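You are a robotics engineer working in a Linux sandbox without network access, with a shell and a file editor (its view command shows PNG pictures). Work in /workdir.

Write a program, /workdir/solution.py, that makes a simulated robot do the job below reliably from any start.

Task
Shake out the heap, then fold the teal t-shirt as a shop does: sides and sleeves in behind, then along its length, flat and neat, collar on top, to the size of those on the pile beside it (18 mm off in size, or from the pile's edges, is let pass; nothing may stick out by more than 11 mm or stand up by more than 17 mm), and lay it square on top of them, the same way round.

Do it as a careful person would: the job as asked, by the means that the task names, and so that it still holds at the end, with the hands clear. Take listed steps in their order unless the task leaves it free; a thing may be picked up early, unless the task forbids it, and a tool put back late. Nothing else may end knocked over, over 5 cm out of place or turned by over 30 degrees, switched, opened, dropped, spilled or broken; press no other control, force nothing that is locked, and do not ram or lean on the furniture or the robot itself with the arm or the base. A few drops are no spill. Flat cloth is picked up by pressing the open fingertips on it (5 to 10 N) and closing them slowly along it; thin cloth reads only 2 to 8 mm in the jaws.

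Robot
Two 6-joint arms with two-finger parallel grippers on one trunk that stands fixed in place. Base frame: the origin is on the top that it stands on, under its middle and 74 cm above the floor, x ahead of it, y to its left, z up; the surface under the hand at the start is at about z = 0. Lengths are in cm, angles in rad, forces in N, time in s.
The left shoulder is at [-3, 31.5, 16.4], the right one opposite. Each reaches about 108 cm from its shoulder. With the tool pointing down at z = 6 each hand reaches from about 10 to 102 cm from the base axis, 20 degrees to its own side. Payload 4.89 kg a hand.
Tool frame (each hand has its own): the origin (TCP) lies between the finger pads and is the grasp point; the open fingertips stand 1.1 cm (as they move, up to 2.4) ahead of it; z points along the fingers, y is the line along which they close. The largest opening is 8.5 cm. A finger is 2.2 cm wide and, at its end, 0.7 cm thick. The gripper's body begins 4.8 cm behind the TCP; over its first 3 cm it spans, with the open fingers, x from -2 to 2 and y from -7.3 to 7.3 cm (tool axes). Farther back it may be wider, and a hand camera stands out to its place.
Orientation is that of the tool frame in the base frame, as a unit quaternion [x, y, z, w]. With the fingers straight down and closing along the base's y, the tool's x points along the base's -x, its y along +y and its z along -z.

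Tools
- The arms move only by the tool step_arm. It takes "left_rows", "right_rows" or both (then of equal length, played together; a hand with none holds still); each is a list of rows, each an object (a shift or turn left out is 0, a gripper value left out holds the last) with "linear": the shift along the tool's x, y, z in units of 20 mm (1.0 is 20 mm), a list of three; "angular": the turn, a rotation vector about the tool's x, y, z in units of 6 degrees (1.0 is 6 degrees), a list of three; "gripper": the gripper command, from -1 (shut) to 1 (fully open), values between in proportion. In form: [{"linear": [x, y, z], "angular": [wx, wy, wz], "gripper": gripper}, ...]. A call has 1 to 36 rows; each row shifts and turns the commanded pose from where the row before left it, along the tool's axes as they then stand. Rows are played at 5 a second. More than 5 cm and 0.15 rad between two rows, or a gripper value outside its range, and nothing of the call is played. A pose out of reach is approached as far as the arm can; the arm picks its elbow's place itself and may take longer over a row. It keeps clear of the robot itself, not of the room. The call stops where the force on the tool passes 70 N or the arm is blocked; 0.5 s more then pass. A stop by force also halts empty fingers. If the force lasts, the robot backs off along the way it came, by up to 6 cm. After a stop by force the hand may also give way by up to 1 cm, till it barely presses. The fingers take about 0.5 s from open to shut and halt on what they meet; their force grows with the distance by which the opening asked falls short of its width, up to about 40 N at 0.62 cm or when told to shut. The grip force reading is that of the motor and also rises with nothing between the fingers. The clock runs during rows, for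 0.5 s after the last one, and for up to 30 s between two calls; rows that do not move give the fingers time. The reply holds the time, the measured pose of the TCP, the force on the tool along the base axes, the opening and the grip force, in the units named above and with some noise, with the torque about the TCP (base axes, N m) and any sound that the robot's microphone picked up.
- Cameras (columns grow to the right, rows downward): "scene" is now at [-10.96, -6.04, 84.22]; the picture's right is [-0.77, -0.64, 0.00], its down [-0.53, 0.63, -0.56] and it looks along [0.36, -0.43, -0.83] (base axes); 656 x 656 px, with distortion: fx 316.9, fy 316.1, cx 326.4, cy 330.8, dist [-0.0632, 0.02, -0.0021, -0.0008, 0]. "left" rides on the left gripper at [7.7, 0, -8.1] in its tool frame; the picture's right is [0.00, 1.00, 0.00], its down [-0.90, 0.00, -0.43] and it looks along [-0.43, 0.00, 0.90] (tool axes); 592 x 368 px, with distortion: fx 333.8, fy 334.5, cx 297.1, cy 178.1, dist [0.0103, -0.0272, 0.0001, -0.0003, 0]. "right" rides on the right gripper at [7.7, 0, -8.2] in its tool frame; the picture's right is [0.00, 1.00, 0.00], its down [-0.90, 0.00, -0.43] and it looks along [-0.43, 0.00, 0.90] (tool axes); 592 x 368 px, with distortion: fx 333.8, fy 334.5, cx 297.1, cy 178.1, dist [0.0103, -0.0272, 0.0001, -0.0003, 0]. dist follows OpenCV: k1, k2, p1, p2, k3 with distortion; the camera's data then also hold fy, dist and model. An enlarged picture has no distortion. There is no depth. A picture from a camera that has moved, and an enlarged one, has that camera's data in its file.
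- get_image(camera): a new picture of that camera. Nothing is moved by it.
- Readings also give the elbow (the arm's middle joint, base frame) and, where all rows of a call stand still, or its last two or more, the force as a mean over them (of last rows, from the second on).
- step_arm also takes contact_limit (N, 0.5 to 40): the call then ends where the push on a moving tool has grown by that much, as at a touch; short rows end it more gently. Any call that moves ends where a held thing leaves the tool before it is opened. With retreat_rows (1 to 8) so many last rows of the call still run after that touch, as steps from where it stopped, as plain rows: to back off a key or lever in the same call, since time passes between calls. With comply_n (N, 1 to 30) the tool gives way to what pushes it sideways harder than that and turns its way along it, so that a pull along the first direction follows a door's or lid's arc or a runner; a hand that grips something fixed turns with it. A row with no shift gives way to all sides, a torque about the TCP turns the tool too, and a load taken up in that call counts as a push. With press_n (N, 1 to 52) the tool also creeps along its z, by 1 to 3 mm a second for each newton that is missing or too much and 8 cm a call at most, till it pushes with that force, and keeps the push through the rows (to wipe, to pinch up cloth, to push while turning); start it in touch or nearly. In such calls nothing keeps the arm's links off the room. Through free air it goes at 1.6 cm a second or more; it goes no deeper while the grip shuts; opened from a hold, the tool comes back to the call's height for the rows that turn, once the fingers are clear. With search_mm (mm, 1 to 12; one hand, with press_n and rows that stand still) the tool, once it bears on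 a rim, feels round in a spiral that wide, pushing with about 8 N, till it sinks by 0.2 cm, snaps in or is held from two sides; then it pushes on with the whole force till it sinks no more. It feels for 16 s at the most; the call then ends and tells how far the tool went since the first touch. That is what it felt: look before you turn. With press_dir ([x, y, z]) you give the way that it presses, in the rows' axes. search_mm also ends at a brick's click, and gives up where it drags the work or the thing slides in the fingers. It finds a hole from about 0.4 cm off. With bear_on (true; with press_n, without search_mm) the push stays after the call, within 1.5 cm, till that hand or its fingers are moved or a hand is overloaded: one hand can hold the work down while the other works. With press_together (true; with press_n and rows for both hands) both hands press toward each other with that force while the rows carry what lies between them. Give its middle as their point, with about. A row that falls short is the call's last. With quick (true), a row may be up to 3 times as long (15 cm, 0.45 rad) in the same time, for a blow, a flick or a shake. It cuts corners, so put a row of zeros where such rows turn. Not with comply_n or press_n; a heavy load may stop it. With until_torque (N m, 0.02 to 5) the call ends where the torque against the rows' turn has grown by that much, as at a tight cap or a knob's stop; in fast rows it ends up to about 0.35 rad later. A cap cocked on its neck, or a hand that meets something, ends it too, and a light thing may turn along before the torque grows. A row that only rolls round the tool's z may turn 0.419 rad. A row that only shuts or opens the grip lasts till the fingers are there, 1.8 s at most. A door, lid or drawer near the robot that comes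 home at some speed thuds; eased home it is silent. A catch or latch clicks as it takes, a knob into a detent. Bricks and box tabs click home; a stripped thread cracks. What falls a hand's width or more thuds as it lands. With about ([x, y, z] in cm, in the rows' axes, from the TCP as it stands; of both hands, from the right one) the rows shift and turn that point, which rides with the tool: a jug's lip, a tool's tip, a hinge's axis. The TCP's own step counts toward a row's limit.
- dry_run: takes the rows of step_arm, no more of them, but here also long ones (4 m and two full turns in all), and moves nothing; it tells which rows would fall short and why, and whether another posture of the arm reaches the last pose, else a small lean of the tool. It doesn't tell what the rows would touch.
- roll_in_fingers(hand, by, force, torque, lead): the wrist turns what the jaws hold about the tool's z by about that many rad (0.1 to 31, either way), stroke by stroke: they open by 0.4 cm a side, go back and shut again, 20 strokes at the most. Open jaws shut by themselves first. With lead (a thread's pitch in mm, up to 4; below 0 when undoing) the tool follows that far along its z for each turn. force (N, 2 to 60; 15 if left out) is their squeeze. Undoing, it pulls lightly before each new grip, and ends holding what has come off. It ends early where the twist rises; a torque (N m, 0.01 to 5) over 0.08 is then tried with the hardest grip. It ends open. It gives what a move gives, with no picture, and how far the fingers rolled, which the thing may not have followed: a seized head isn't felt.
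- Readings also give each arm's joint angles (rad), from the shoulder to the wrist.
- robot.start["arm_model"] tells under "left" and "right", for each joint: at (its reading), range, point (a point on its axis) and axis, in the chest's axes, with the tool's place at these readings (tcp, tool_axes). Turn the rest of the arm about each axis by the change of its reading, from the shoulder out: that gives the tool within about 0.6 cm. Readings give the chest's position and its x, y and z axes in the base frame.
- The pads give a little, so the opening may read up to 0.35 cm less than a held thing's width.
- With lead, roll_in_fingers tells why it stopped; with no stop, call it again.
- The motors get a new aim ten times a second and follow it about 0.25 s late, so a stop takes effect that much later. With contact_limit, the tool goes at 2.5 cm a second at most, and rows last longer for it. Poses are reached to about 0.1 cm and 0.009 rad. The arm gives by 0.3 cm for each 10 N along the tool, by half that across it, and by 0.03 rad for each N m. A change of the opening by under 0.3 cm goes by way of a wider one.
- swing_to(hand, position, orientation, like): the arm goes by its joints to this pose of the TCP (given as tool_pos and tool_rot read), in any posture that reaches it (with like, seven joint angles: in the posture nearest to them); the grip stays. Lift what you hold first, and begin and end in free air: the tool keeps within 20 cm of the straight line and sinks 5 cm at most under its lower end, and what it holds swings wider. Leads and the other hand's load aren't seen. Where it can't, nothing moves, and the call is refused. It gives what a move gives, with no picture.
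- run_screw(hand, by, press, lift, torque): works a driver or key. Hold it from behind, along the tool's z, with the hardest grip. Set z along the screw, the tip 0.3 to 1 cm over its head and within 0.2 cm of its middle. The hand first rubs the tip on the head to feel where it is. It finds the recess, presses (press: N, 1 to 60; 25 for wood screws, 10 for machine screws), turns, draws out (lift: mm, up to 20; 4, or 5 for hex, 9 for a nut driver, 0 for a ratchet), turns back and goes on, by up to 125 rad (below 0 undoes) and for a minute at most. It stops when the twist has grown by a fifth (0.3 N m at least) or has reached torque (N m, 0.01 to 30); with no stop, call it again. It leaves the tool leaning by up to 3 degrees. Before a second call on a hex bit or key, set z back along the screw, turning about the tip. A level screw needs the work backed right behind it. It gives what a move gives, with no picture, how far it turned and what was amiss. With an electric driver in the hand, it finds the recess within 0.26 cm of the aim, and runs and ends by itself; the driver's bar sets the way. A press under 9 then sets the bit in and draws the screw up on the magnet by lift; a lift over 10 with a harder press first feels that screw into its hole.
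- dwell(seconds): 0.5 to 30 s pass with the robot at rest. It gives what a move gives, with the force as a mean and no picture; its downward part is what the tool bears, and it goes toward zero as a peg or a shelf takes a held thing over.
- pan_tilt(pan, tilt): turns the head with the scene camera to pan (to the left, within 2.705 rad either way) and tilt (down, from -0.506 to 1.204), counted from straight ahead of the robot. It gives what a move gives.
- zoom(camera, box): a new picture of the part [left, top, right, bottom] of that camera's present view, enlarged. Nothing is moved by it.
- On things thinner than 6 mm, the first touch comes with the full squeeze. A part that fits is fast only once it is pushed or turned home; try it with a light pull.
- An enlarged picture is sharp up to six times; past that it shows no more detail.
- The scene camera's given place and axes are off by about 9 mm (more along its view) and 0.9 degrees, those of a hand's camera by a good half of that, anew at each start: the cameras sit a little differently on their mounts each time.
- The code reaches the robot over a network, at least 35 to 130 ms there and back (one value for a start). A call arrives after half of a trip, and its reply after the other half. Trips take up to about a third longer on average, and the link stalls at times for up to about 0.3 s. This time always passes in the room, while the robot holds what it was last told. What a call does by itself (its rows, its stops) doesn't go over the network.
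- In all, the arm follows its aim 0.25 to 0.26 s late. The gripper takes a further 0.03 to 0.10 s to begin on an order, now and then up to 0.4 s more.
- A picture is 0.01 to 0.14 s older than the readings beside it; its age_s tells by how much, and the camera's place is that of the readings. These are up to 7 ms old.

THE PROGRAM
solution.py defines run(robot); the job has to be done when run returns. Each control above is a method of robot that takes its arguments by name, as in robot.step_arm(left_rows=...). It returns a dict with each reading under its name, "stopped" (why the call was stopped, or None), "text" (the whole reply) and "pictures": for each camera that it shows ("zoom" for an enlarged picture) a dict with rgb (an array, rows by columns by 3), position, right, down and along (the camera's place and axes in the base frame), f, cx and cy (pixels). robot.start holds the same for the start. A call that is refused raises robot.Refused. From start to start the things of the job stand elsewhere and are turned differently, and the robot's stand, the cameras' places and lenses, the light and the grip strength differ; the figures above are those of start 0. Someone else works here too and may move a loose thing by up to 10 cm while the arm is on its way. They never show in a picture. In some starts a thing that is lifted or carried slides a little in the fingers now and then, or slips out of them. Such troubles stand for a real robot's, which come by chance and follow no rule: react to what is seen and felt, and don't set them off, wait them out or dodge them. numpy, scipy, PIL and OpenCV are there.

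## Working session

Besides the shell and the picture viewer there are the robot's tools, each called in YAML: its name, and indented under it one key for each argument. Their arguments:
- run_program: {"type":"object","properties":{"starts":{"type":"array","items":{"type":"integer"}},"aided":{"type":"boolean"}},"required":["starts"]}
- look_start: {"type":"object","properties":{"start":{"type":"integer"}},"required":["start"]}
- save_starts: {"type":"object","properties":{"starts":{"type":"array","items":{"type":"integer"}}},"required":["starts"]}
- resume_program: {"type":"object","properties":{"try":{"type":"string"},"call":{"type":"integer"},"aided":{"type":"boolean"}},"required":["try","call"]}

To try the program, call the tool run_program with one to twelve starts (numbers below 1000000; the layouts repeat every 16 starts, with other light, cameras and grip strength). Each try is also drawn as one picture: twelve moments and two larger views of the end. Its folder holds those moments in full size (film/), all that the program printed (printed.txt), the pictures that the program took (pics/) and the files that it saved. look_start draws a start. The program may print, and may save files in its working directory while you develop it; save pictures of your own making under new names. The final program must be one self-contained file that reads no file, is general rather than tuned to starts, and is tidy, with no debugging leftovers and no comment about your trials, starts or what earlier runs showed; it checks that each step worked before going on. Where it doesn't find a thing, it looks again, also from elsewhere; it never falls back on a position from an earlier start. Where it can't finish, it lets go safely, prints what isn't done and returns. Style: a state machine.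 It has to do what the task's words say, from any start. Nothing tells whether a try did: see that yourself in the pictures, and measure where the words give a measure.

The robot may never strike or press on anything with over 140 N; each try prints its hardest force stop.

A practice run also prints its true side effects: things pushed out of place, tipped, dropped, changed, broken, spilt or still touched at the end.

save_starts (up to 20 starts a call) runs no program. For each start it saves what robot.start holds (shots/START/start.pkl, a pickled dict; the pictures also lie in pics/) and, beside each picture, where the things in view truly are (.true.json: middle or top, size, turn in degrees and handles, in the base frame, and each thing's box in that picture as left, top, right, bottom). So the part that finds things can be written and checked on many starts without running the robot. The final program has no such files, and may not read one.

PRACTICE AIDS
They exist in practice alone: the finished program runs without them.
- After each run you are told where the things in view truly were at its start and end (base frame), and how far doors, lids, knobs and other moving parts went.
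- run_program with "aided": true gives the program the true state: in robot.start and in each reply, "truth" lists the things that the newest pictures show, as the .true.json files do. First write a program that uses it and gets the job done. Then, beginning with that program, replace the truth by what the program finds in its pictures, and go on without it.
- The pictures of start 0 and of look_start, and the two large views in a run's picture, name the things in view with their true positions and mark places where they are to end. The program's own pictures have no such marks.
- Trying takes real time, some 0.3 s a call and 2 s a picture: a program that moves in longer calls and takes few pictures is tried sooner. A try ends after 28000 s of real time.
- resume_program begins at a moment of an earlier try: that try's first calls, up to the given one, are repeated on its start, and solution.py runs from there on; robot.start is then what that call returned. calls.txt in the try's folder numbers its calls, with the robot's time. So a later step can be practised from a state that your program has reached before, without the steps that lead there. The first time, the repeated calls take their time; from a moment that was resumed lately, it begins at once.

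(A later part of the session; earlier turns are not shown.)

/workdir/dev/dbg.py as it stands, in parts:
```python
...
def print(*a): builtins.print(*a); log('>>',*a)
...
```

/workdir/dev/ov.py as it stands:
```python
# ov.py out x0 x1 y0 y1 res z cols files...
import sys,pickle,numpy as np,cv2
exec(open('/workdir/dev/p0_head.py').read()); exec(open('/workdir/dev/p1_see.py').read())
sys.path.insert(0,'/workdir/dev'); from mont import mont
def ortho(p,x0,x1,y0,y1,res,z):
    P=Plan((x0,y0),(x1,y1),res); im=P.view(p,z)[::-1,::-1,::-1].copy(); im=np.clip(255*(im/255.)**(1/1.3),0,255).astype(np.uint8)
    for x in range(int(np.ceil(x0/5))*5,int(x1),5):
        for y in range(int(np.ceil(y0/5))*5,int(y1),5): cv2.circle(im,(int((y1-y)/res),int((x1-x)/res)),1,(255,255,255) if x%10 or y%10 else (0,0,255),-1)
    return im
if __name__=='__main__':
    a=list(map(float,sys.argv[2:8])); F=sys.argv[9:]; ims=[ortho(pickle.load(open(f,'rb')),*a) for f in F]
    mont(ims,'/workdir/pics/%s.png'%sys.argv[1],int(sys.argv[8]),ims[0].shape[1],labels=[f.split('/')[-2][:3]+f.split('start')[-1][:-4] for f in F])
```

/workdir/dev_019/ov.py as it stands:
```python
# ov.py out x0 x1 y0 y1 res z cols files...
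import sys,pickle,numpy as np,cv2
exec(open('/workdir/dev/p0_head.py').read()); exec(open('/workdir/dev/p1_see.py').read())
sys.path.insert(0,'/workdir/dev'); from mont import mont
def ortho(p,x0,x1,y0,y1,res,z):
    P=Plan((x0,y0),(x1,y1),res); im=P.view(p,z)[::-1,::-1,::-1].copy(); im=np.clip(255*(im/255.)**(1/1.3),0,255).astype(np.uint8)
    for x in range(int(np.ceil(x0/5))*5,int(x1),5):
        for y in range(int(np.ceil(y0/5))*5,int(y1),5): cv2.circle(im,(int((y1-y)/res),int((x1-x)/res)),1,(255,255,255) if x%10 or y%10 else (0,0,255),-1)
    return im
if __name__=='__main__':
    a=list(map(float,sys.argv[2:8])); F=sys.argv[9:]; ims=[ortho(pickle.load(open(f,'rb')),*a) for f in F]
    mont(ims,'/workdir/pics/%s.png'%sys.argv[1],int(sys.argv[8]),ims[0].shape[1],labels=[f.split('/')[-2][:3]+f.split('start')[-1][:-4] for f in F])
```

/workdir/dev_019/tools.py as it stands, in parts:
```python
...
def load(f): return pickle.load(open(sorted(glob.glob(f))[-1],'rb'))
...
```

View /workdir/pics/st1.png

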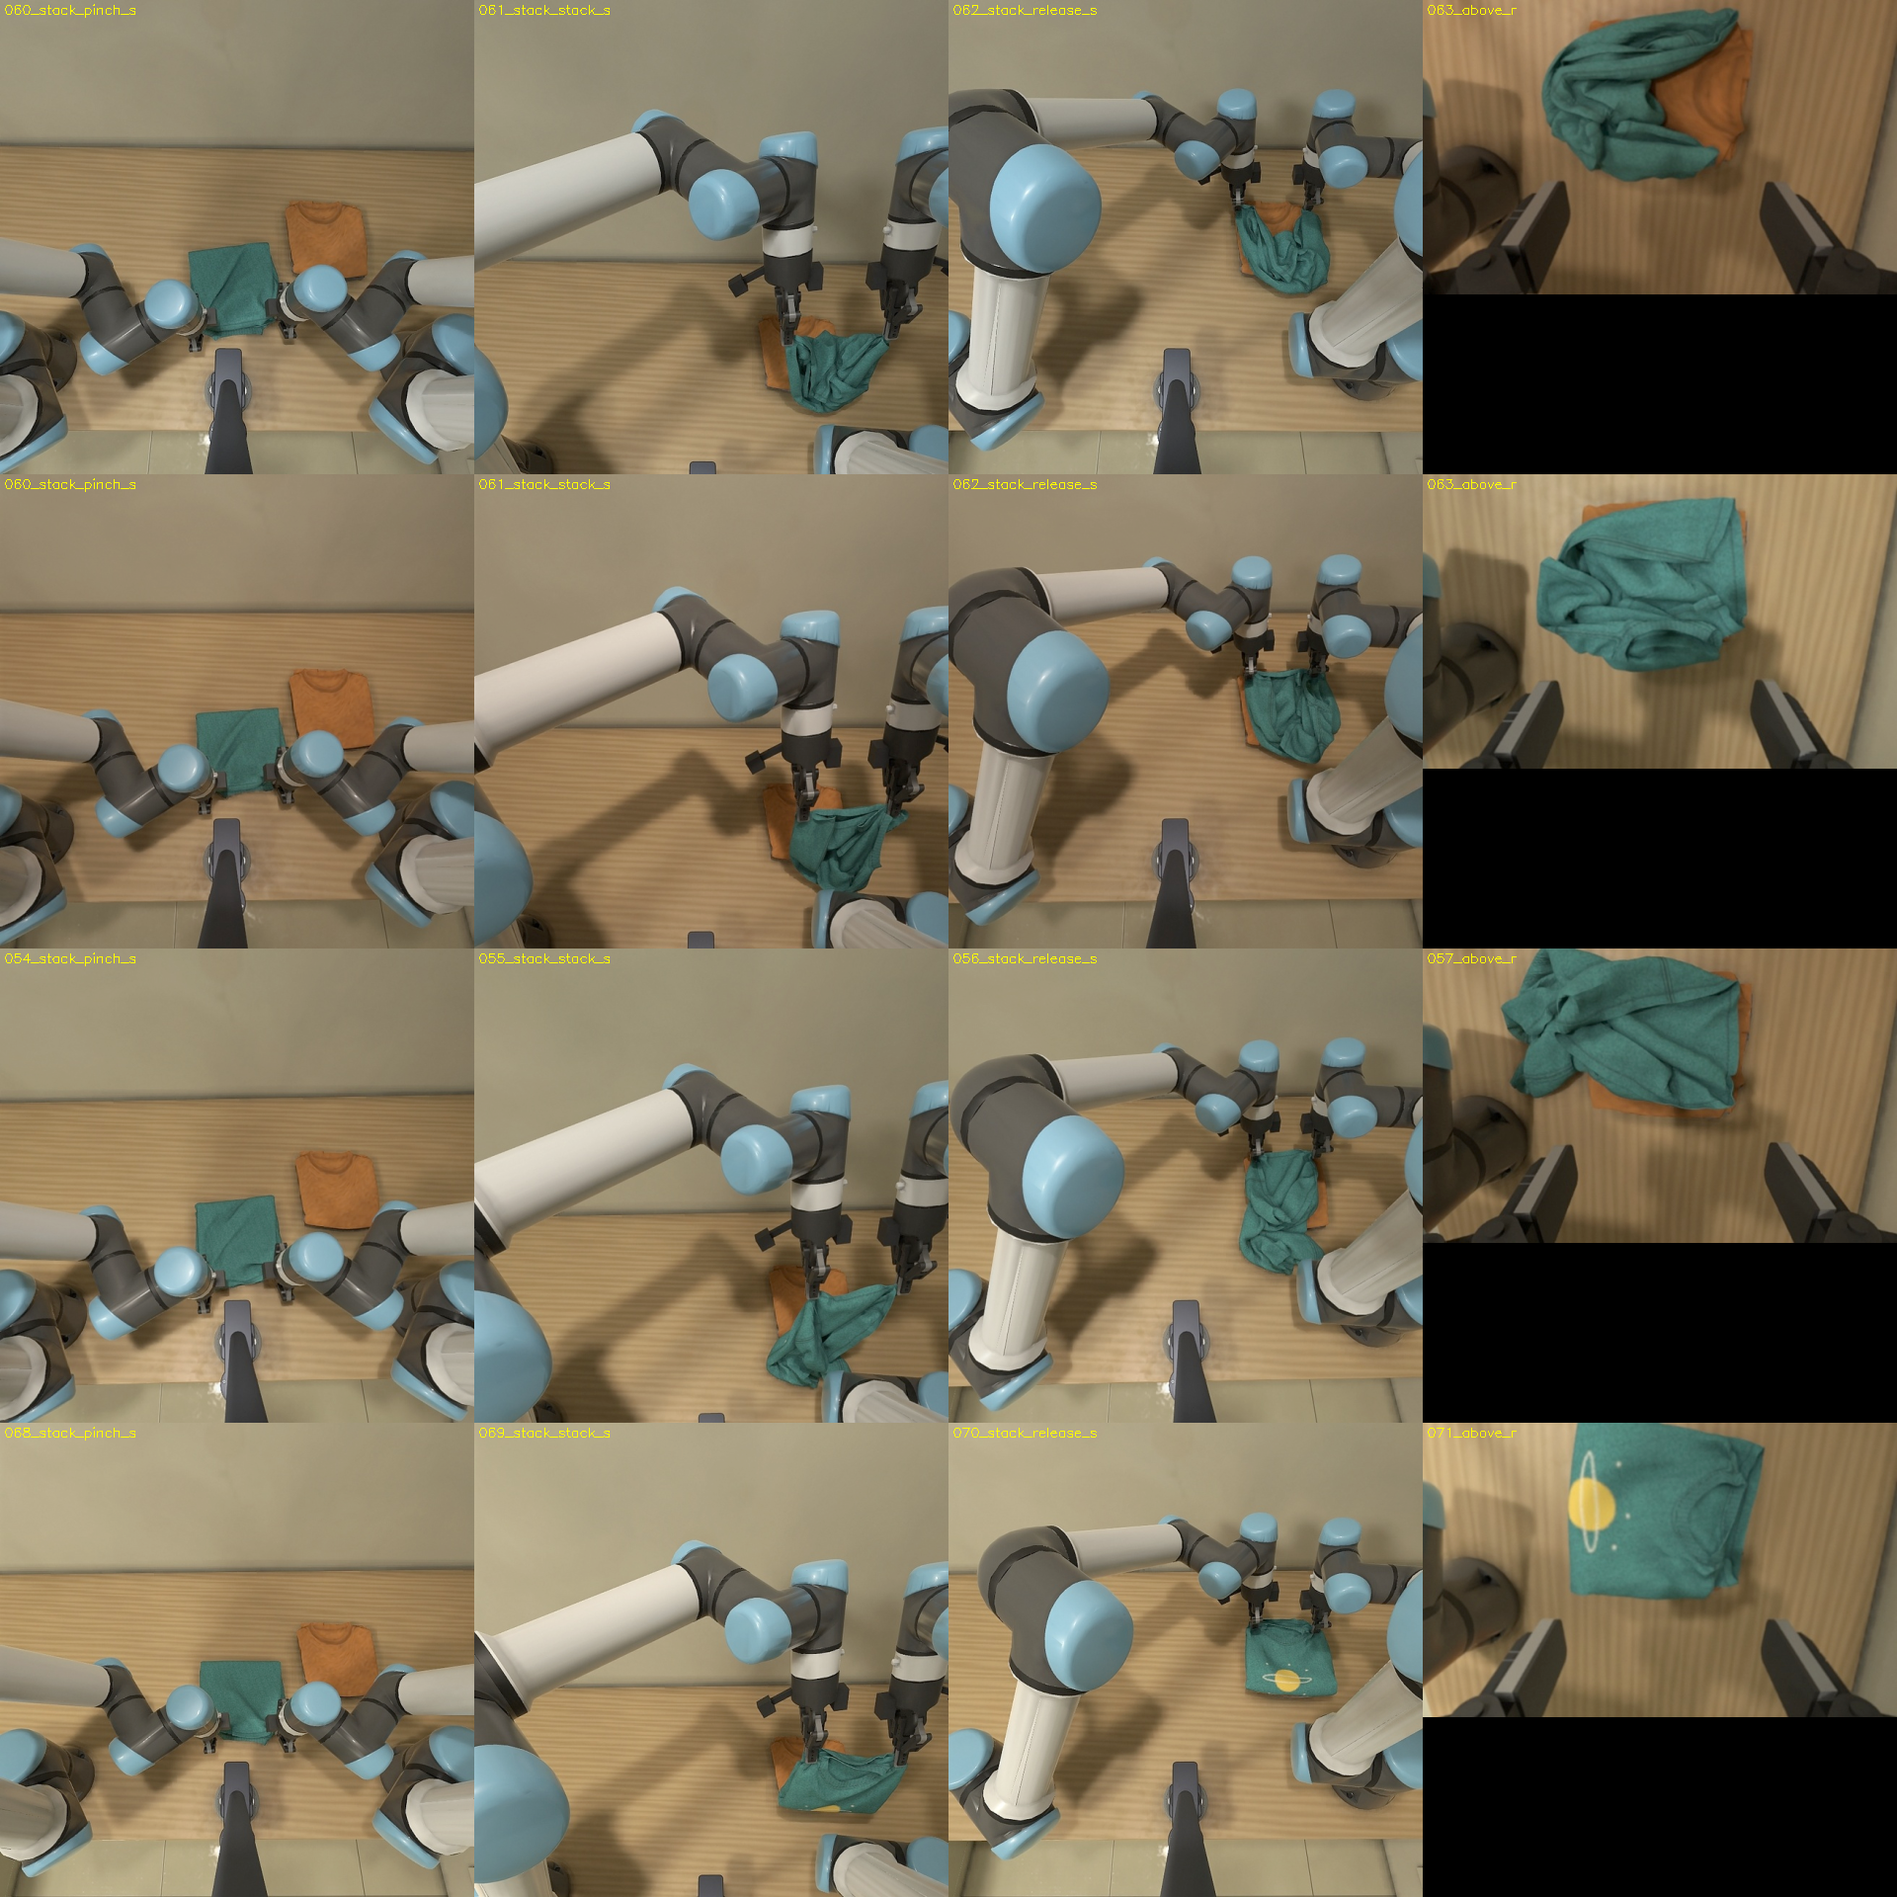

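```bash
cd /workdir; for s in 35 39 41 45; do echo == $s; grep -A14 ': stack$' runs/021_start$s/log.txt | head -15 | grep -v 'pic\|folded orang\|folded grey' | cut -c1-200; done; python3 dev/mont.py 3 640 0.65 $(for s in 35 39 41 45; do f=$(ls runs/021_start$s/*stack_pinch_s.jpg | head -1); n=$(basename $f | cut -c1-3); for k in 3 2 1; do ls runs/021_start$s/$(printf %03d $((10#$n-k)))*.jpg; done; done); cp pics/m.png pics/st2.png; cat dev/mont.py
```

```text
== 35
>> 291 s: stack
>>   folded shirt: 22.1 x 24.8 at (24.0, -0.6) heading -175, bulge 0.5
  T piece teal t-shirt [26.0,-1.3,1.4] [[35.3,10.3,1.8],[12.4,7.6,2.4],[17.9,-13.5,0.8],[37.5,-10.6,1.8]] 4.0
#177 locate<pinch t 292.8 r2939 | 11.5 7.5 14.5 F 0.0 0.5 0.0 o8.54 g0 | 14.3 -10.1 14.4 F 0.8 -0.4 -0.2 o8.52 g0
  - aim left [ 0.8 -0.4] 0.17
  - aim right [ 1.4 -1.6] 0.10
#180 pinch<stack t 294.7 r2951 | 14.1 7.1 1.1 F 0.3 0.6 0.1 o4.84 g0 | 17.1 -12.1 0.9 F -0.6 -0.7 -0.1 o4.37 g0
#181 pinch<stack t 296.4 r2983 | 14.6 6.8 0.4 F -0.3 2.2 7.5 o0.33 g23 | 17.5 -12.0 0.3 F 0.5 1.5 3.8 o0.25 g23
    ! stops so far: 1, the hardest at 70 N
    ! stopped in row 6 (left hand): the force on the tool passed its limit at 70 N (the readings are from after the stop); the commanded pose is now the measured one
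== 39
>> 282 s: stack
>>   folded shirt: 21.5 x 24.5 at (25.9, -2.4) heading -176, bulge 0.2
  T piece teal t-shirt [26.2,-3.6,1.2] [[36.2,7.6,1.2],[13.3,5.6,2.4],[17.1,-15.1,1.5],[37.6,-13.5,1.9]] 3.7
#170 locate<pinch t 284.4 r2821 | 14.1 5.6 14.3 F -0.4 0.6 0.4 o8.5 g0 | 16.0 -11.7 13.8 F -0.5 -0.2 0.5 o8.51 g0
  - aim left [-1.4 -0.8] 0.14
  - aim right [-0.8 -1. ] 0.10
#173 pinch<stack t 286.6 r2830 | 14.3 4.4 0.9 F -0.4 0.9 0.4 o4.45 g0 | 16.4 -12.2 1.1 F -0.3 -0.5 0.1 o4.44 g0
#174 pinch<stack t 289.1 r2869 | 16.5 4.3 0.4 F -1.8 -0.9 15.5 o0.34 g44 | 18.6 -11.9 0.4 F -3.1 1.5 12.4 o0.34 g44
#176 stack<run t 293.9 r2946 | 24.0 -18.8 27.4 F 0.5 -0.8 -0.4 o0.29 g43 | 24.8 -35.3 27.5 F 0.0 -0.2 -1.0 o0.34 g44
== 41
>> 257 s: stack
>>   folded shirt: 21.0 x 25.0 at (21.8, -1.5) heading -175, bulge 0.2
  T piece teal t-shirt [24.8,-0.8,1.3] [[32.8,10.3,3.1],[10.6,6.5,0.4],[15.6,-11.9,0.2],[36.0,-9.8,2.0]] 4.4
#156 locate<pinch t 259.2 r2712 | 8.2 5.9 14.1 F 0.0 0.8 -0.2 o8.51 g0 | 11.7 -10.3 14.0 F -0.3 -0.4 0.6 o8.54 g0
  - aim left [1. 1.] 0.11
  - aim right [1.2 0.8] 0.10
#159 pinch<stack t 261.0 r2721 | 11.3 6.8 0.9 F 0.1 0.0 0.0 o5.79 g0 | 13.9 -9.7 0.9 F 0.1 -0.1 -0.6 o4.41 g0
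#160 pinch<stack t 262.9 r2742 | 12.7 6.8 0.3 F 0.3 -0.8 1.8 o0.24 g37 | 15.1 -9.5 0.4 F 0.2 -0.3 2.0 o0.22 g37
    ! stops so far: 1, the hardest at 70 N
    ! stopped in row 7 (left hand): the force on the tool passed its limit at 70 N (the readings are from after the stop); the commanded pose is now the measured one
== 45
>> 316 s: stack
>>   folded shirt: 21.8 x 25.0 at (27.0, -2.6) heading -176, bulge 0.2
  T piece teal t-shirt [27.6,-1.6,1.3] [[37.6,9.8,2.2],[15.1,6.9,1.9],[15.5,-12.0,2.9],[37.7,-12.0,2.4]] 4.9
#195 locate<pinch t 318.4 r3101 | 15.5 4.6 14.1 F 0.2 0.6 -0.1 o8.47 g0 | 16.0 -11.5 14.5 F 0.2 -0.1 0.2 o8.51 g0
  - aim left [0.  1.2] 0.12
  - aim right [-0.6  0.6] 0.21
#198 pinch<stack t 320.3 r3114 | 16.7 6.1 0.8 F 0.5 -0.6 0.1 o4.4 g0 | 16.8 -11.0 0.9 F 1.0 -0.2 0.4 o4.52 g0
#199 pinch<stack t 322.1 r3146 | 17.4 5.9 0.5 F 1.3 -0.4 4.5 o0.33 g41 | 17.4 -10.8 0.5 F 1.7 -0.3 5.4 o0.32 g40
    ! stops so far: 1, the hardest at 70 N
    ! stopped in row 6 (right hand): the force on the tool passed its limit at 70 N (the readings are from after the stop); the commanded pose is now the measured one
import sys, cv2, numpy as np, os
def mont(files,out,cols=3,W=600,H=None,gain=1.0,labels=None):
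    ims=[]
    for k,f in enumerate(files):
        im=cv2.imread(f) if isinstance(f,str) else f
        if im is None: continue
        s=W/im.shape[1]
        if H: s=min(s,H/im.shape[0])
        im=cv2.resize(im,None,fx=s,fy=s,interpolation=cv2.INTER_AREA if s<1 else cv2.INTER_CUBIC)
        if gain!=1: im=np.clip(255*(im/255.)**(1/gain),0,255).astype(np.uint8)
        lab=labels[k] if labels else (os.path.basename(f)[:-4] if isinstance(f,str) else str(k))
        cv2.putText(im,lab,(4,14),0,0.45,(0,255,255),1); ims.append(im)
    rows=[]
    for r in range(0,len(ims),cols):
        g=ims[r:r+cols]; h=max(i.shape[0] for i in g)
        row=np.zeros((h,W*min(cols,len(ims)),3),np.uint8)
        for k,i in enumerate(g): row[:i.shape[0],k*W:k*W+i.shape[1]]=i[:,:W]
        rows.append(row)
    cv2.imwrite(out,np.vstack(rows))
if __name__=='__main__':
    cols,W,gain=int(sys.argv[1]),int(sys.argv[2]),float(sys.argv[3])
    mont(sys.argv[4:],'/workdir/pics/m.png',cols,W,gain=gain)
```

View /workdir/pics/st2.png

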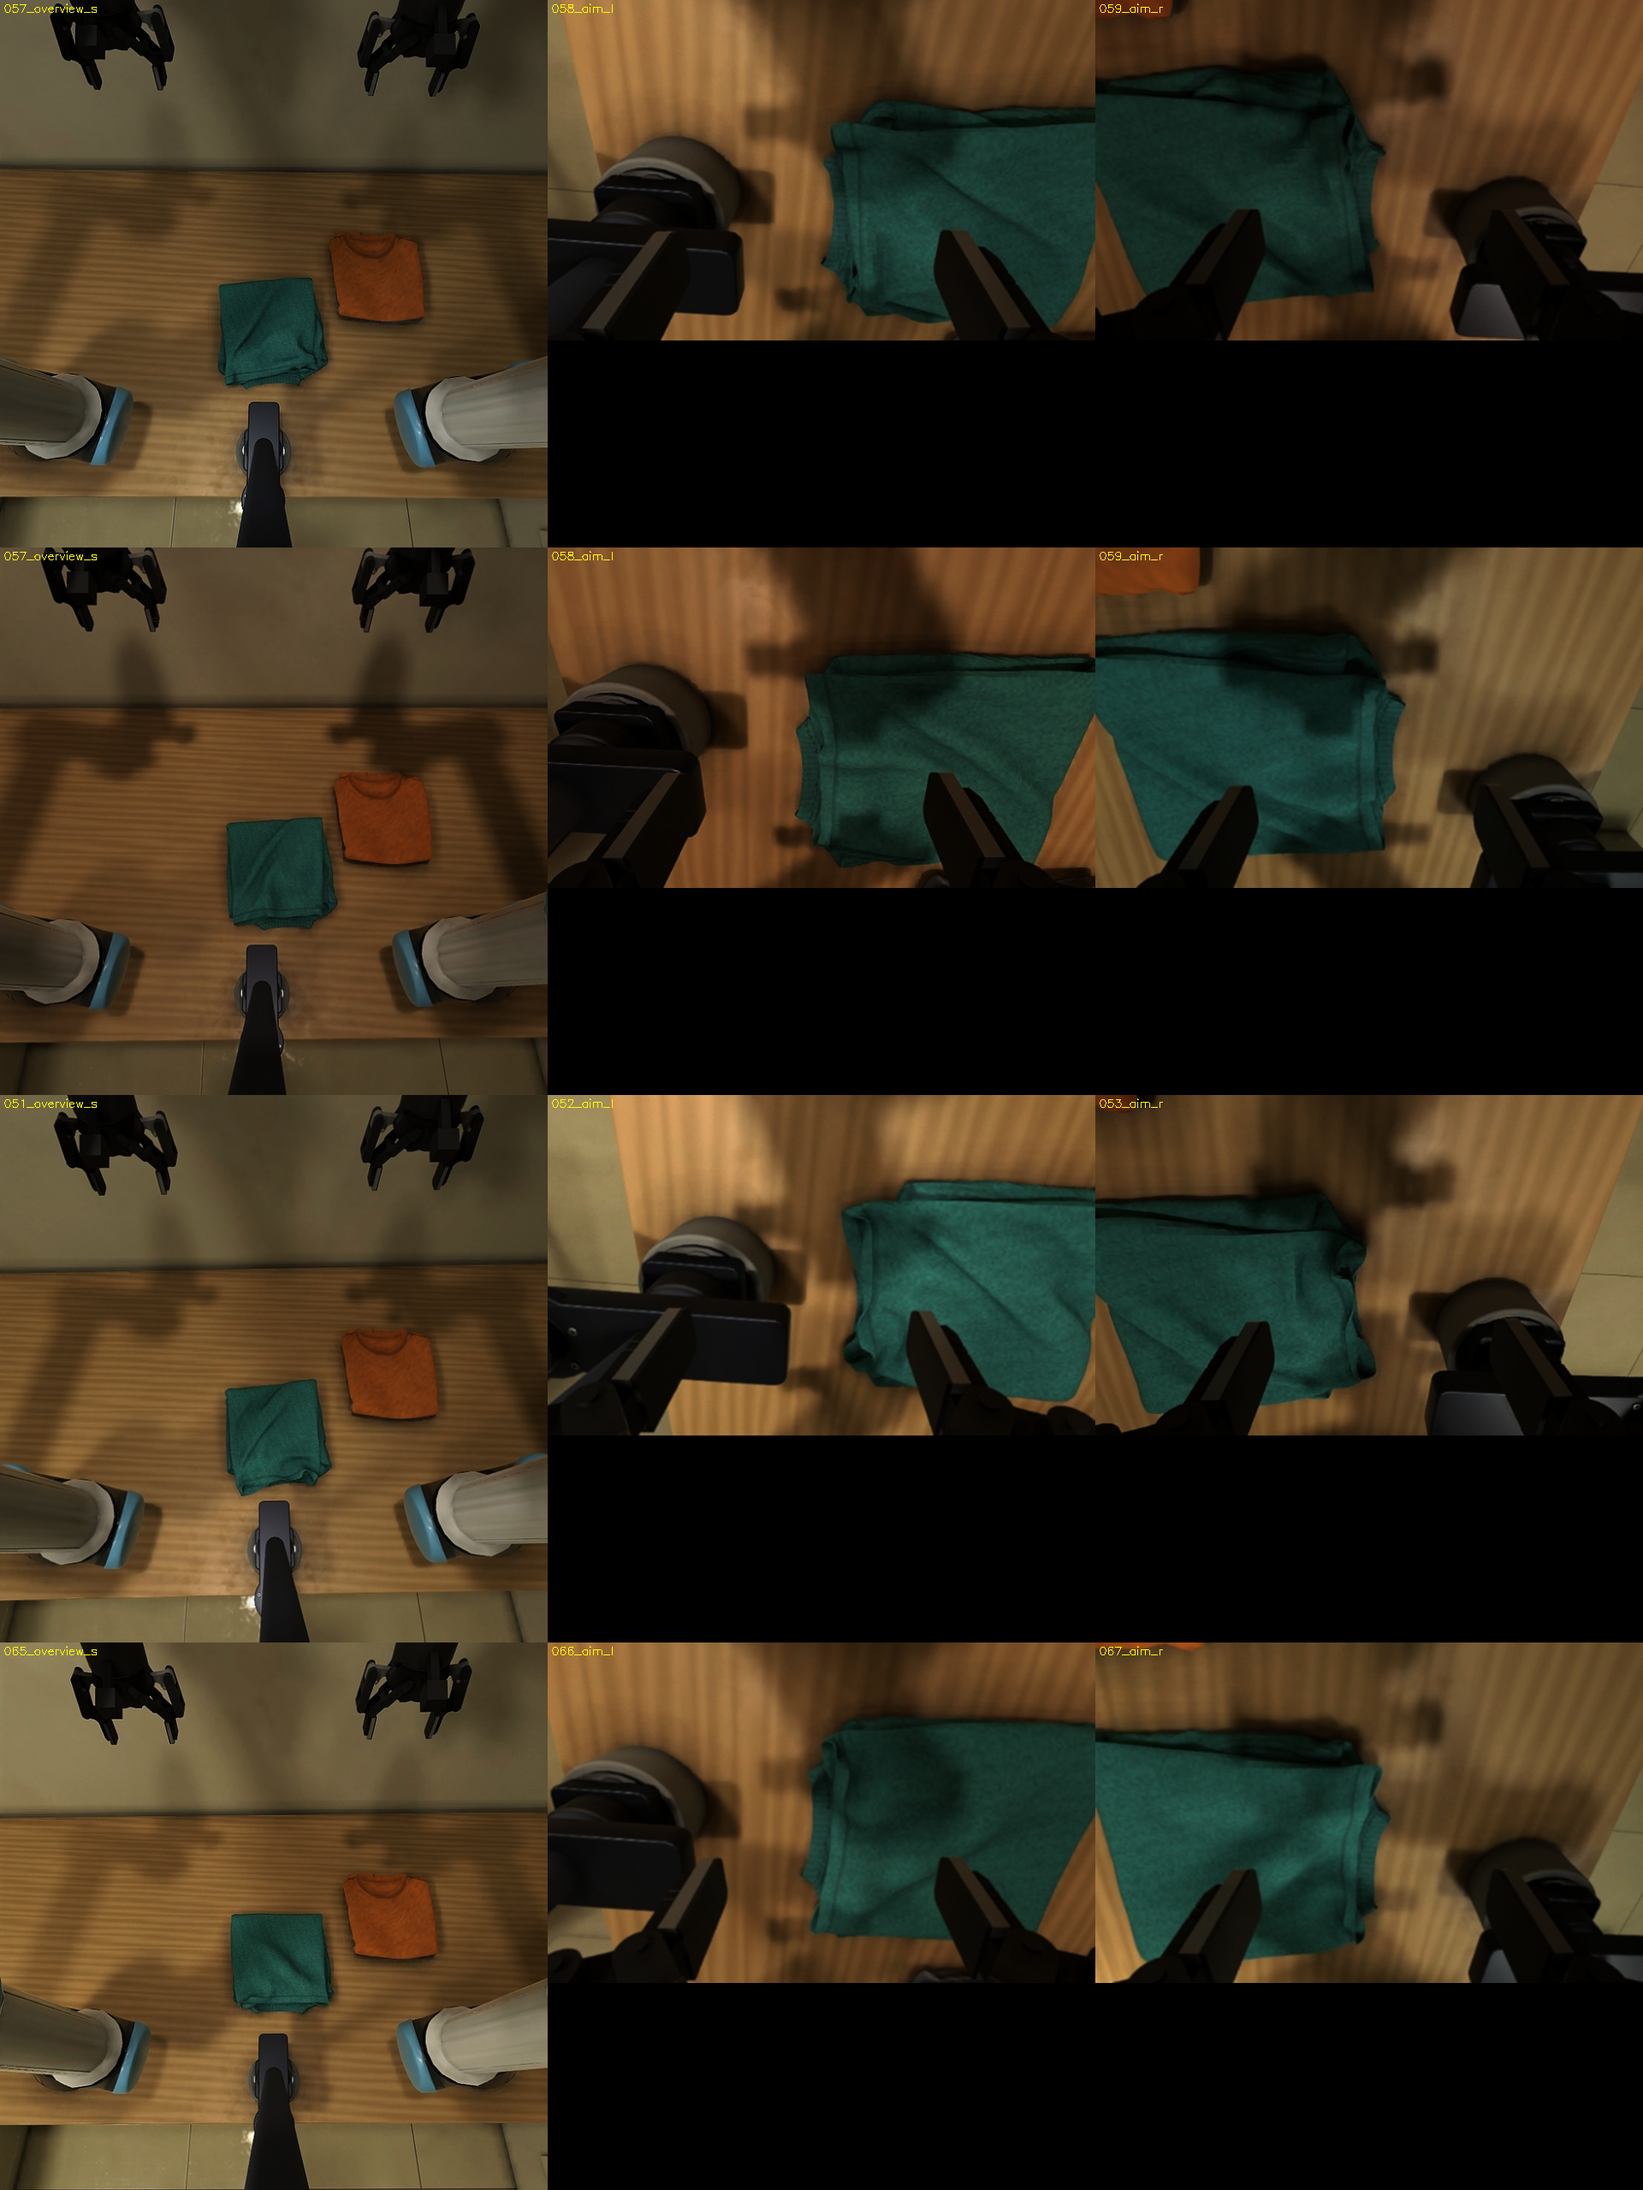

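```bash
cd /workdir; ls; ls dev | head -80 | tr '\n' ' '; echo; for s in 32 33 34 35 36 39 40 41 42 43 45 46; do echo -n "$s: "; grep -m1 'table ends' runs/021_start$s/log.txt | tr -d '\n'; grep -m1 'pile:' runs/021_start$s/log.txt; done; grep -A60 ': check_stack$' runs/021_start45/log.txt | cut -c1-190
```

```text
__pycache__
dev
dev_019
dev_020
pics
runs
shots
solution.py
start0
arm.py build.sh dbg.py e1.py e10.py e11.py e2.py e3.py e4.py e5.py e6.py e7.py e8.py e9.py fold.py lib0.py lib1.py m6.py m7.py m8.py m9.py mock.py mont.py ms.sh ov.py overs.py p0_head.py p1_see.py p2_skill.py p3_job.py seq.py shape.py sub.py t1.py t2.py t3.py t4.py tools.py topview.py unfold.py vis_old.py 
32: >>   table ends at x 72.8 and y -88.8>>   pile: 21.9 x 24.8 at (19.8, -65.0) heading -2, bulge 0.3
33: >>   table ends at x 67.6 and y -84.8>>   pile: 21.1 x 23.5 at (19.3, -63.0) heading 7, bulge 0.3
34: >>   table ends at x 72.6 and y -86.2>>   pile: 21.6 x 24.1 at (17.9, -66.3) heading 14, bulge 0.3
35: >>   table ends at x 72.1 and y -79.8>>   pile: 21.3 x 24.1 at (22.7, -63.8) heading -5, bulge 0.3
36: >>   table ends at x 67.1 and y -92.8>>   pile: 21.1 x 23.9 at (6.0, -75.2) heading -9, bulge 0.4
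39: >>   table ends at x 73.0 and y -91.0>>   pile: 21.3 x 23.8 at (15.8, -69.0) heading 17, bulge 0.4
40: >>   table ends at x 72.6 and y -92.0>>   pile: 21.5 x 24.4 at (12.3, -66.0) heading -17, bulge 0.3
41: >>   table ends at x 72.5 and y -80.8>>   pile: 21.1 x 23.9 at (22.6, -64.3) heading 7, bulge 0.3
42: >>   table ends at x 63.1 and y -52.0>>   pile: 21.0 x 23.9 at (-1.8, -21.5) heading 4, bulge 0.4
43: >>   table ends at x 62.4 and y -51.2>>   pile: 21.0 x 24.1 at (1.1, -21.1) heading 13, bulge 0.3
45: >>   table ends at x 72.4 and y -80.2>>   pile: 21.5 x 24.1 at (17.3, -60.6) heading 7, bulge 0.3
46: >>   table ends at x 72.5 and y -90.0>>   pile: 21.4 x 23.9 at (16.2, -71.4) heading 12, bulge 0.3
>> 334 s: check_stack
#207 picture_from_above<measure t 335.4 r3306 | 37.7 -30.3 30.0 F 0.0 0.5 -0.6 o8.54 g0
    ! stops so far: 1, the hardest at 70 N
   pic 071_above_r #208
#209 picture_from_above<measure t 338.1 r3309 | 37.4 -26.1 30.1 F -0.2 0.7 0.4 o8.54 g0
    ! stops so far: 1, the hardest at 70 N
   pic 072_above_r #210
  T measure teal t-shirt [35.3,-27.3,5.6] [[27.1,-15.7,5.1],[24.7,-37.8,6.2],[48.6,-37.0,4.3],[50.2,-18.8,5.4]] 8.1
  T measure folded orang [37.7,-28.0,3.1] [21.5,24.4,2.1] -91.0 0 [2.1,4.1]
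  T measure folded grey  [38.7,-28.9,1.0] [21.5,24.4,2.1] -94.0 0 [-0.2,2.2]
  - collar 0.95 [array([ 27.93, -26.  ]), array([ 28.19, -25.74])]
>>   on the pile: 22.8 x 24.5 at (37.0, -27.6) heading -5, bulge 0.4
>>   2.2 from the pile's edges
#211 park<check_stack t 340.3 r3313 | 46.1 19.9 42.1 F 0.7 -0.4 -0.1 o8.51 g0 | 46.1 -20.0 42.0 F -0.9 0.4 1.1 o8.54 g0
    ! stops so far: 1, the hardest at 70 N
#212 push<push_pile_home t 347.5 r3407 | 38.1 -50.3 -0.2 F 1.0 3.6 4.4 o8.46 g1
    ! stops so far: 1, the hardest at 70 N
#213 push<push_pile_home t 349.1 r3426 | 38.2 -48.3 13.7 F -0.8 -0.1 -1.0 o8.52 g0
    ! stops so far: 1, the hardest at 70 N
#214 picture_from_above<close_look t 350.9 r3428 | 39.4 -61.5 29.9 F 0.4 -0.6 -0.8 o8.52 g0
    ! stops so far: 1, the hardest at 70 N
   pic 073_above_r #215
>>   pile: 22.9 x 24.4 at (36.6, -60.1) heading -9, bulge 0.4
#216 push<push_pile_home t 355.6 r3481 | 32.7 -61.1 0.2 F 25.2 -8.5 -0.6 o8.05 g0
    ! stops so far: 1, the hardest at 70 N
#217 push<push_pile_home t 357.2 r3511 | 33.9 -60.6 14.0 F -0.9 -0.4 0.0 o8.52 g0
    ! stops so far: 1, the hardest at 70 N
#218 picture_from_above<close_look t 358.2 r3520 | 22.4 -61.6 30.1 F -0.5 0.4 -0.9 o8.52 g0
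    ! stops so far: 1, the hardest at 70 N
   pic 074_above_r #219
#220 picture_from_above<close_look t 359.3 r3531 | 25.0 -58.5 30.0 F -0.7 0.6 -0.5 o8.52 g0
    ! stops so far: 1, the hardest at 70 N
   pic 075_above_r #221
>>   pile: 21.9 x 24.4 at (20.9, -58.7) heading -12, bulge 0.5
>> 359 s: finish
>>   setback: the pile is not back in its place
>> 359 s: recover
#222 let_go<recover t 361.6 r3551 | 46.2 19.9 48.2 F 0.8 -0.5 0.2 o4.01 g0 | 24.9 -58.5 35.8 F -0.2 0.0 -0.9 o4.05 g0
    ! stops so far: 1, the hardest at 70 N
#223 park<let_go t 363.1 r3562 | 46.1 20.0 41.9 F 0.1 -0.6 0.6 o8.53 g0 | 45.9 -19.9 42.0 F 0.6 -0.2 -0.9 o8.49 g0
    ! stops so far: 1, the hardest at 70 N
>> 363 s: return_pile
#224 picture_from_above<close_look t 364.5 r3574 | 24.1 -58.1 29.7 F -0.7 -0.5 1.1 o8.49 g0
    ! stops so far: 1, the hardest at 70 N
   pic 076_above_r #225
>>   pile: 22.1 x 24.5 at (20.8, -59.1) heading -14, bulge 0.2
#226 push<push_pile_home t 367.8 r3605 | 32.0 -62.0 0.3 F 5.6 -2.8 0.1 o8.15 g0
    ! stops so far: 1, the hardest at 70 N
#227 push<push_pile_home t 369.4 r3626 | 33.9 -61.6 14.3 F -0.5 0.3 1.1 o8.52 g0
    ! stops so far: 1, the hardest at 70 N
#228 picture_from_above<close_look t 370.6 r3634 | 22.6 -62.0 29.6 F 0.1 -0.9 0.0 o8.52 g0
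    ! stops so far: 1, the hardest at 70 N
   pic 077_above_r #229
#230 picture_from_above<close_look t 371.6 r3643 | 23.8 -59.3 29.9 F -0.3 0.2 0.3 o8.52 g0
    ! stops so far: 1, the hardest at 70 N
   pic 078_above_r #231
>>   pile: 21.8 x 24.7 at (19.7, -59.2) heading -20, bulge 0.3
>> 372 s: finish
#232 finish<run t 373.1 r3656 | 33.8 -58.9 36.0 F 0.3 -0.1 -0.2 o8.52 g0
    ! stops so far: 1, the hardest at 70 N
>> Done: the folded shirt lies on the pile, and the pile is in its place.
```

```bash
cd /workdir; python3 - <<'E'
import json,glob
for s in range(16):
    fs=sorted(glob.glob(f'shots/{s}/**/*.true.json',recursive=True))
    d={}
    for f in fs:
        t=json.load(open(f))
        t=t if isinstance(t,list) else t.get('things',t)
        for x in t: d[x['name']]=x
    print(s,[(k[:11],v.get('middle') or v.get('top'),v.get('turn') or v.get('turn_deg')) for k,v in d.items()])
E
```

```text
0 [('teal t-shir', None, None), ('folded oran', None, None), ('folded grey', None, None)]
1 [('teal t-shir', None, None), ('folded oran', None, None), ('folded grey', None, None)]
2 [('teal t-shir', None, None), ('folded oran', None, None), ('folded grey', None, None)]
3 [('teal t-shir', None, None), ('folded oran', None, None), ('folded grey', None, None)]
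4 [('teal t-shir', None, None)]
5 [('teal t-shir', None, None)]
6 [('teal t-shir', None, None), ('folded oran', None, None)]
7 [('teal t-shir', None, None), ('folded oran', None, None), ('folded grey', None, None)]
8 [('teal t-shir', None, None), ('folded oran', None, None), ('folded grey', None, None)]
9 [('teal t-shir', None, None), ('folded oran', None, None), ('folded grey', None, None)]
10 [('teal t-shir', None, None)]
11 [('teal t-shir', None, None)]
12 [('teal t-shir', None, None), ('folded oran', None, None)]
13 [('teal t-shir', None, None)]
14 [('teal t-shir', None, None)]
15 [('teal t-shir', None, None), ('folded oran', None, None), ('folded grey', None, None)]
```

```bash
cd /workdir; python3 dev/mont.py 3 600 1.3 runs/021_start45/07[1-6]*.jpg $(ls runs/021_start45/film/* | tail -3); cp pics/m.png pics/st3.png; ls runs/021_start45/film; cat shots/0/pics/*scene*.true.json | head -c 1500
```

```text
00_0s.png
01_17s.png
02_38s.png
03_65s.png
04_88s.png
05_107s.png
06_137s.png
07_165s.png
08_212s.png
09_262s.png
10_309s.png
11_373s.png
{"time_s": 0.0, "things": [{"name": "teal t-shirt", "centre": [39.0, -39.5, 3.5], "corners": [[44.1, -31.7, 1.0], [29.3, -31.2, 0.4], [34.8, -49.0, 0.6], [48.3, -47.3, 0.7]], "top_z": 12.8, "box": [245, 315, 288, 369]}, {"name": "folded orange t-shirt", "centre": [20.7, -65.1, 3.1], "size": [21.5, 24.4, 2.1], "yaw": -93.0, "tilt": 0, "foot_top_z": [2.1, 4.1], "box": [344, 310, 409, 340]}, {"name": "folded grey t-shirt", "centre": [21.6, -66.2, 1.0], "size": [21.5, 24.4, 2.1], "yaw": -95.0, "tilt": 0, "foot_top_z": [-0.2, 2.2], "box": [343, 318, 406, 336]}]}
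```

View /workdir/pics/st3.png

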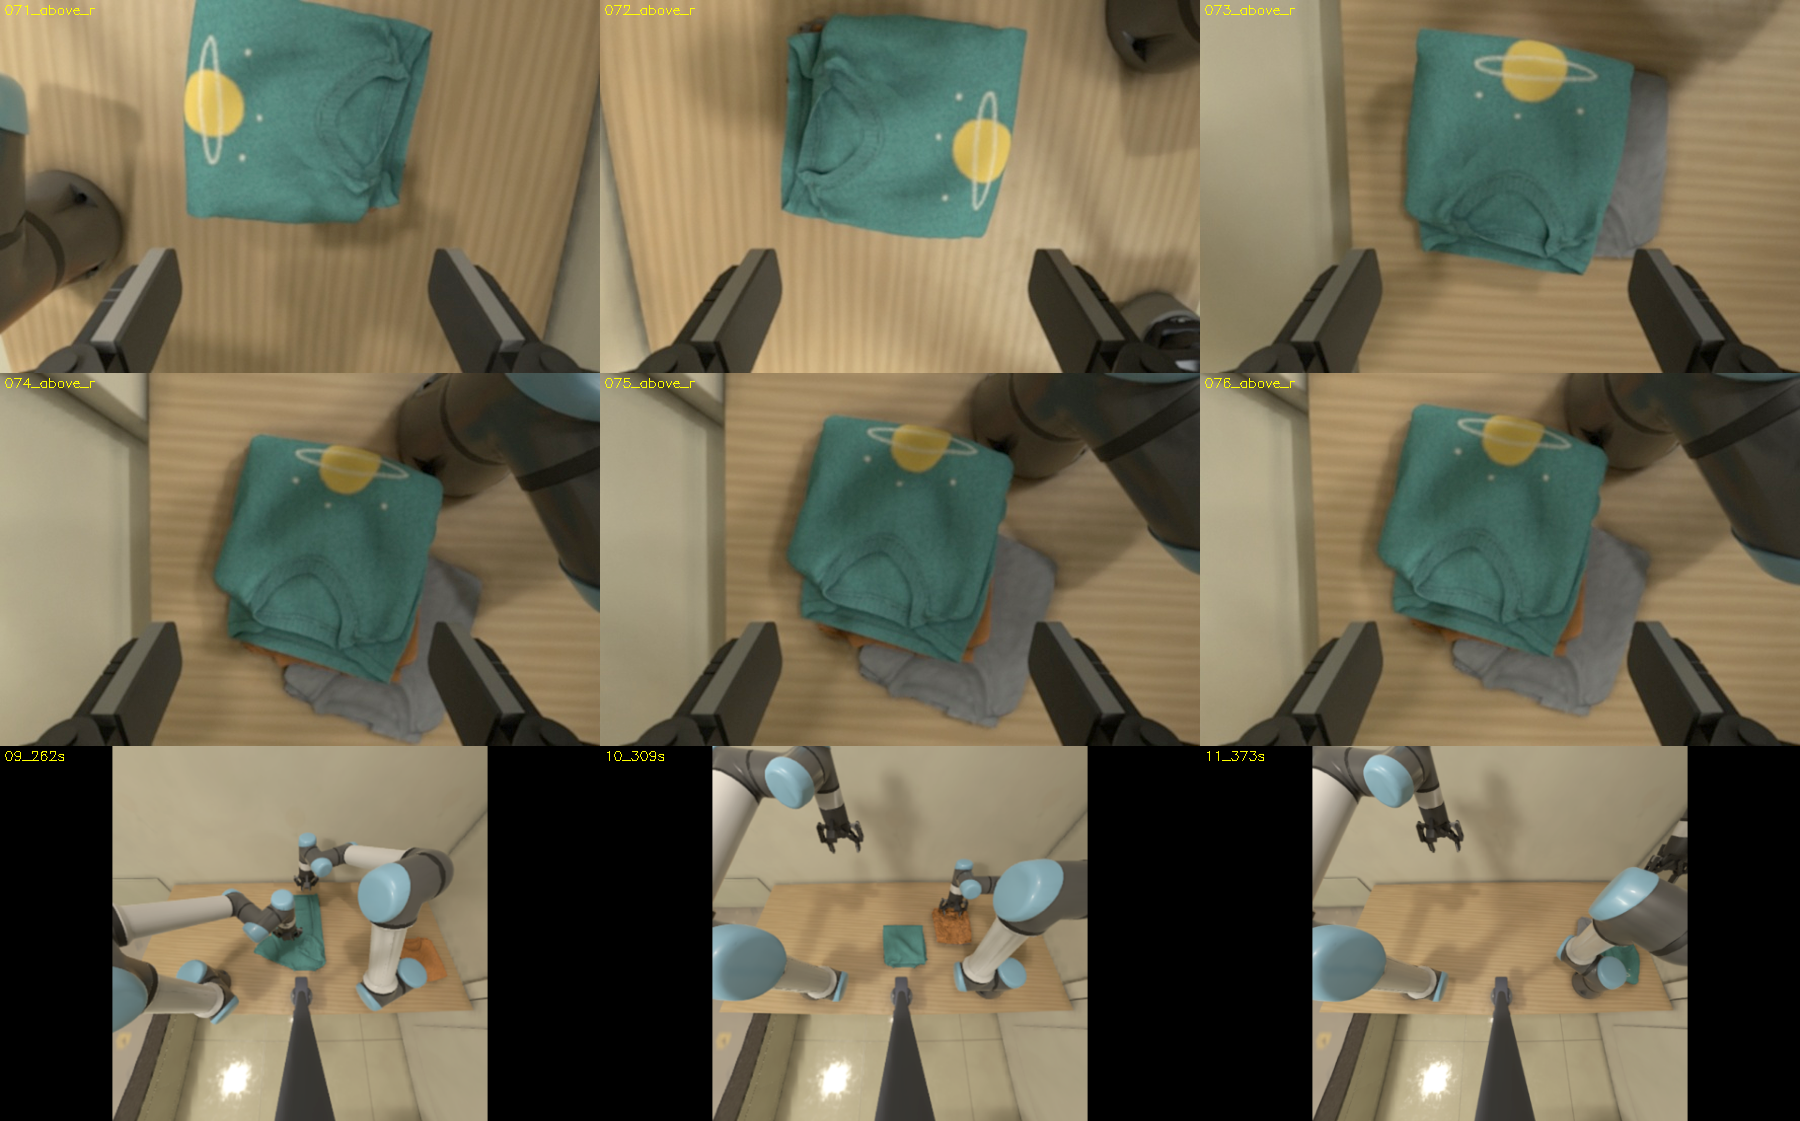

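```bash
cd /workdir; for d in runs/*; do f=$d/log.txt; [ -f $f ] && echo "$(basename $d) $(grep '^#' $f | head -1 | grep -o ' t [0-9.]* r[0-9]*') ->$(grep '^#' $f | tail -1 | grep -o ' t [0-9.]* r[0-9]*') $(stat -c %y $f | cut -c12-16)"; done | awk '{k=substr($1,1,3); c[k]++; l[k]=$0} END{for(k in l) print c[k], l[k]}' | sort -k2; nproc; free -g | head -2
```

```text
4 007_start9  t 3.5 r3 -> t 137.1 r1310 20:30
1 008_start13  t 138.8 r25 -> t 225.5 r784 21:28
1 009_start13  t 129.8 r13 -> t 202.4 r542 21:46
1 010_start13  t 129.8 r16 -> t 254.3 r1117 22:11
1 011_start13  t 129.8 r14 -> t 178.8 r279 22:59
2 013_start13  t 2.2 r2 -> t 8.7 r28 23:05
1 014_start13  t 2.2 r2 -> t 15.5 r27 23:08
1 015_start13  t 129.8 r17 -> t 183.7 r326 23:17
2 016_start7  t 1.6 r1 -> t 13.3 r20 23:24
1 017_start13  t 129.8 r15 -> t 218.4 r515 23:34
1 018_start13  t 1.6 r2 -> t 1.6 r2 23:39
4 019_start6  t 1.5 r1 -> t 284.2 r2120 00:48
6 020_start28  t 1.5 r1 -> t 304.5 r2433 01:57
12 021_start46  t 1.6 r1 -> t 319.1 r3497 03:17
2
               total        used        free      shared  buff/cache   available
Mem:               3           0           3           0           0           3
```

```bash
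cd /workdir; fs=""; for s in 35 39 41 45; do n=$(ls runs/021_start$s/*stack_pinch_s.jpg | head -1 | xargs basename | cut -c1-3); fs="$fs $(ls runs/021_start$s/*overview_s.pkl | awk -v n=$n -F/ '{k=substr($3,1,3)+0; if(k<n+0) print}' | tail -7 | sed -n '1p;3p;5p;6p')"; done; python3 dev/ov.py strips 4 64 -30 30 0.14 0.8 4 $fs; for s in 35 39 41 45; do grep 'first fold\|second \|strip:\|excess' runs/021_start$s/log.txt | tail -5; done
```

```text
  - excess 0.56
>>   first fold 0.5 from its line, slope -0.007, bulge 0.7
  - excess 0.66
  - second 10.35 [10.797, 0.008, 0.484] [10.486, 0.057, 0.265]
>>   strip: 21.2 x 49.1 at (36.4, -0.6) heading -179, bulge 1.2
  - excess 0.48
>>   first fold 0.2 from its line, slope -0.026, bulge 0.1
  - excess 0.93
  - second 10.33 [9.953, 0.041, 0.355] [10.627, 0.025, 0.206]
>>   strip: 20.6 x 48.7 at (38.0, -2.1) heading -179, bulge 0.6
  - excess -1.07
>>   first fold -0.9 from its line, slope -0.009, bulge 0.2
  - excess 0.25
  - second 10.26 [9.69, 0.059, 0.361] [10.219, 0.009, 0.193]
>>   strip: 19.9 x 49.2 at (35.3, -1.6) heading -179, bulge 0.8
  - excess 0.88
>>   first fold 0.2 from its line, slope 0.031, bulge 0.2
  - excess 0.24
  - second 10.45 [10.617, -0.009, 0.129] [10.417, 0.027, 0.209]
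>>   strip: 21.1 x 48.2 at (37.7, -1.9) heading -177, bulge 0.5
```

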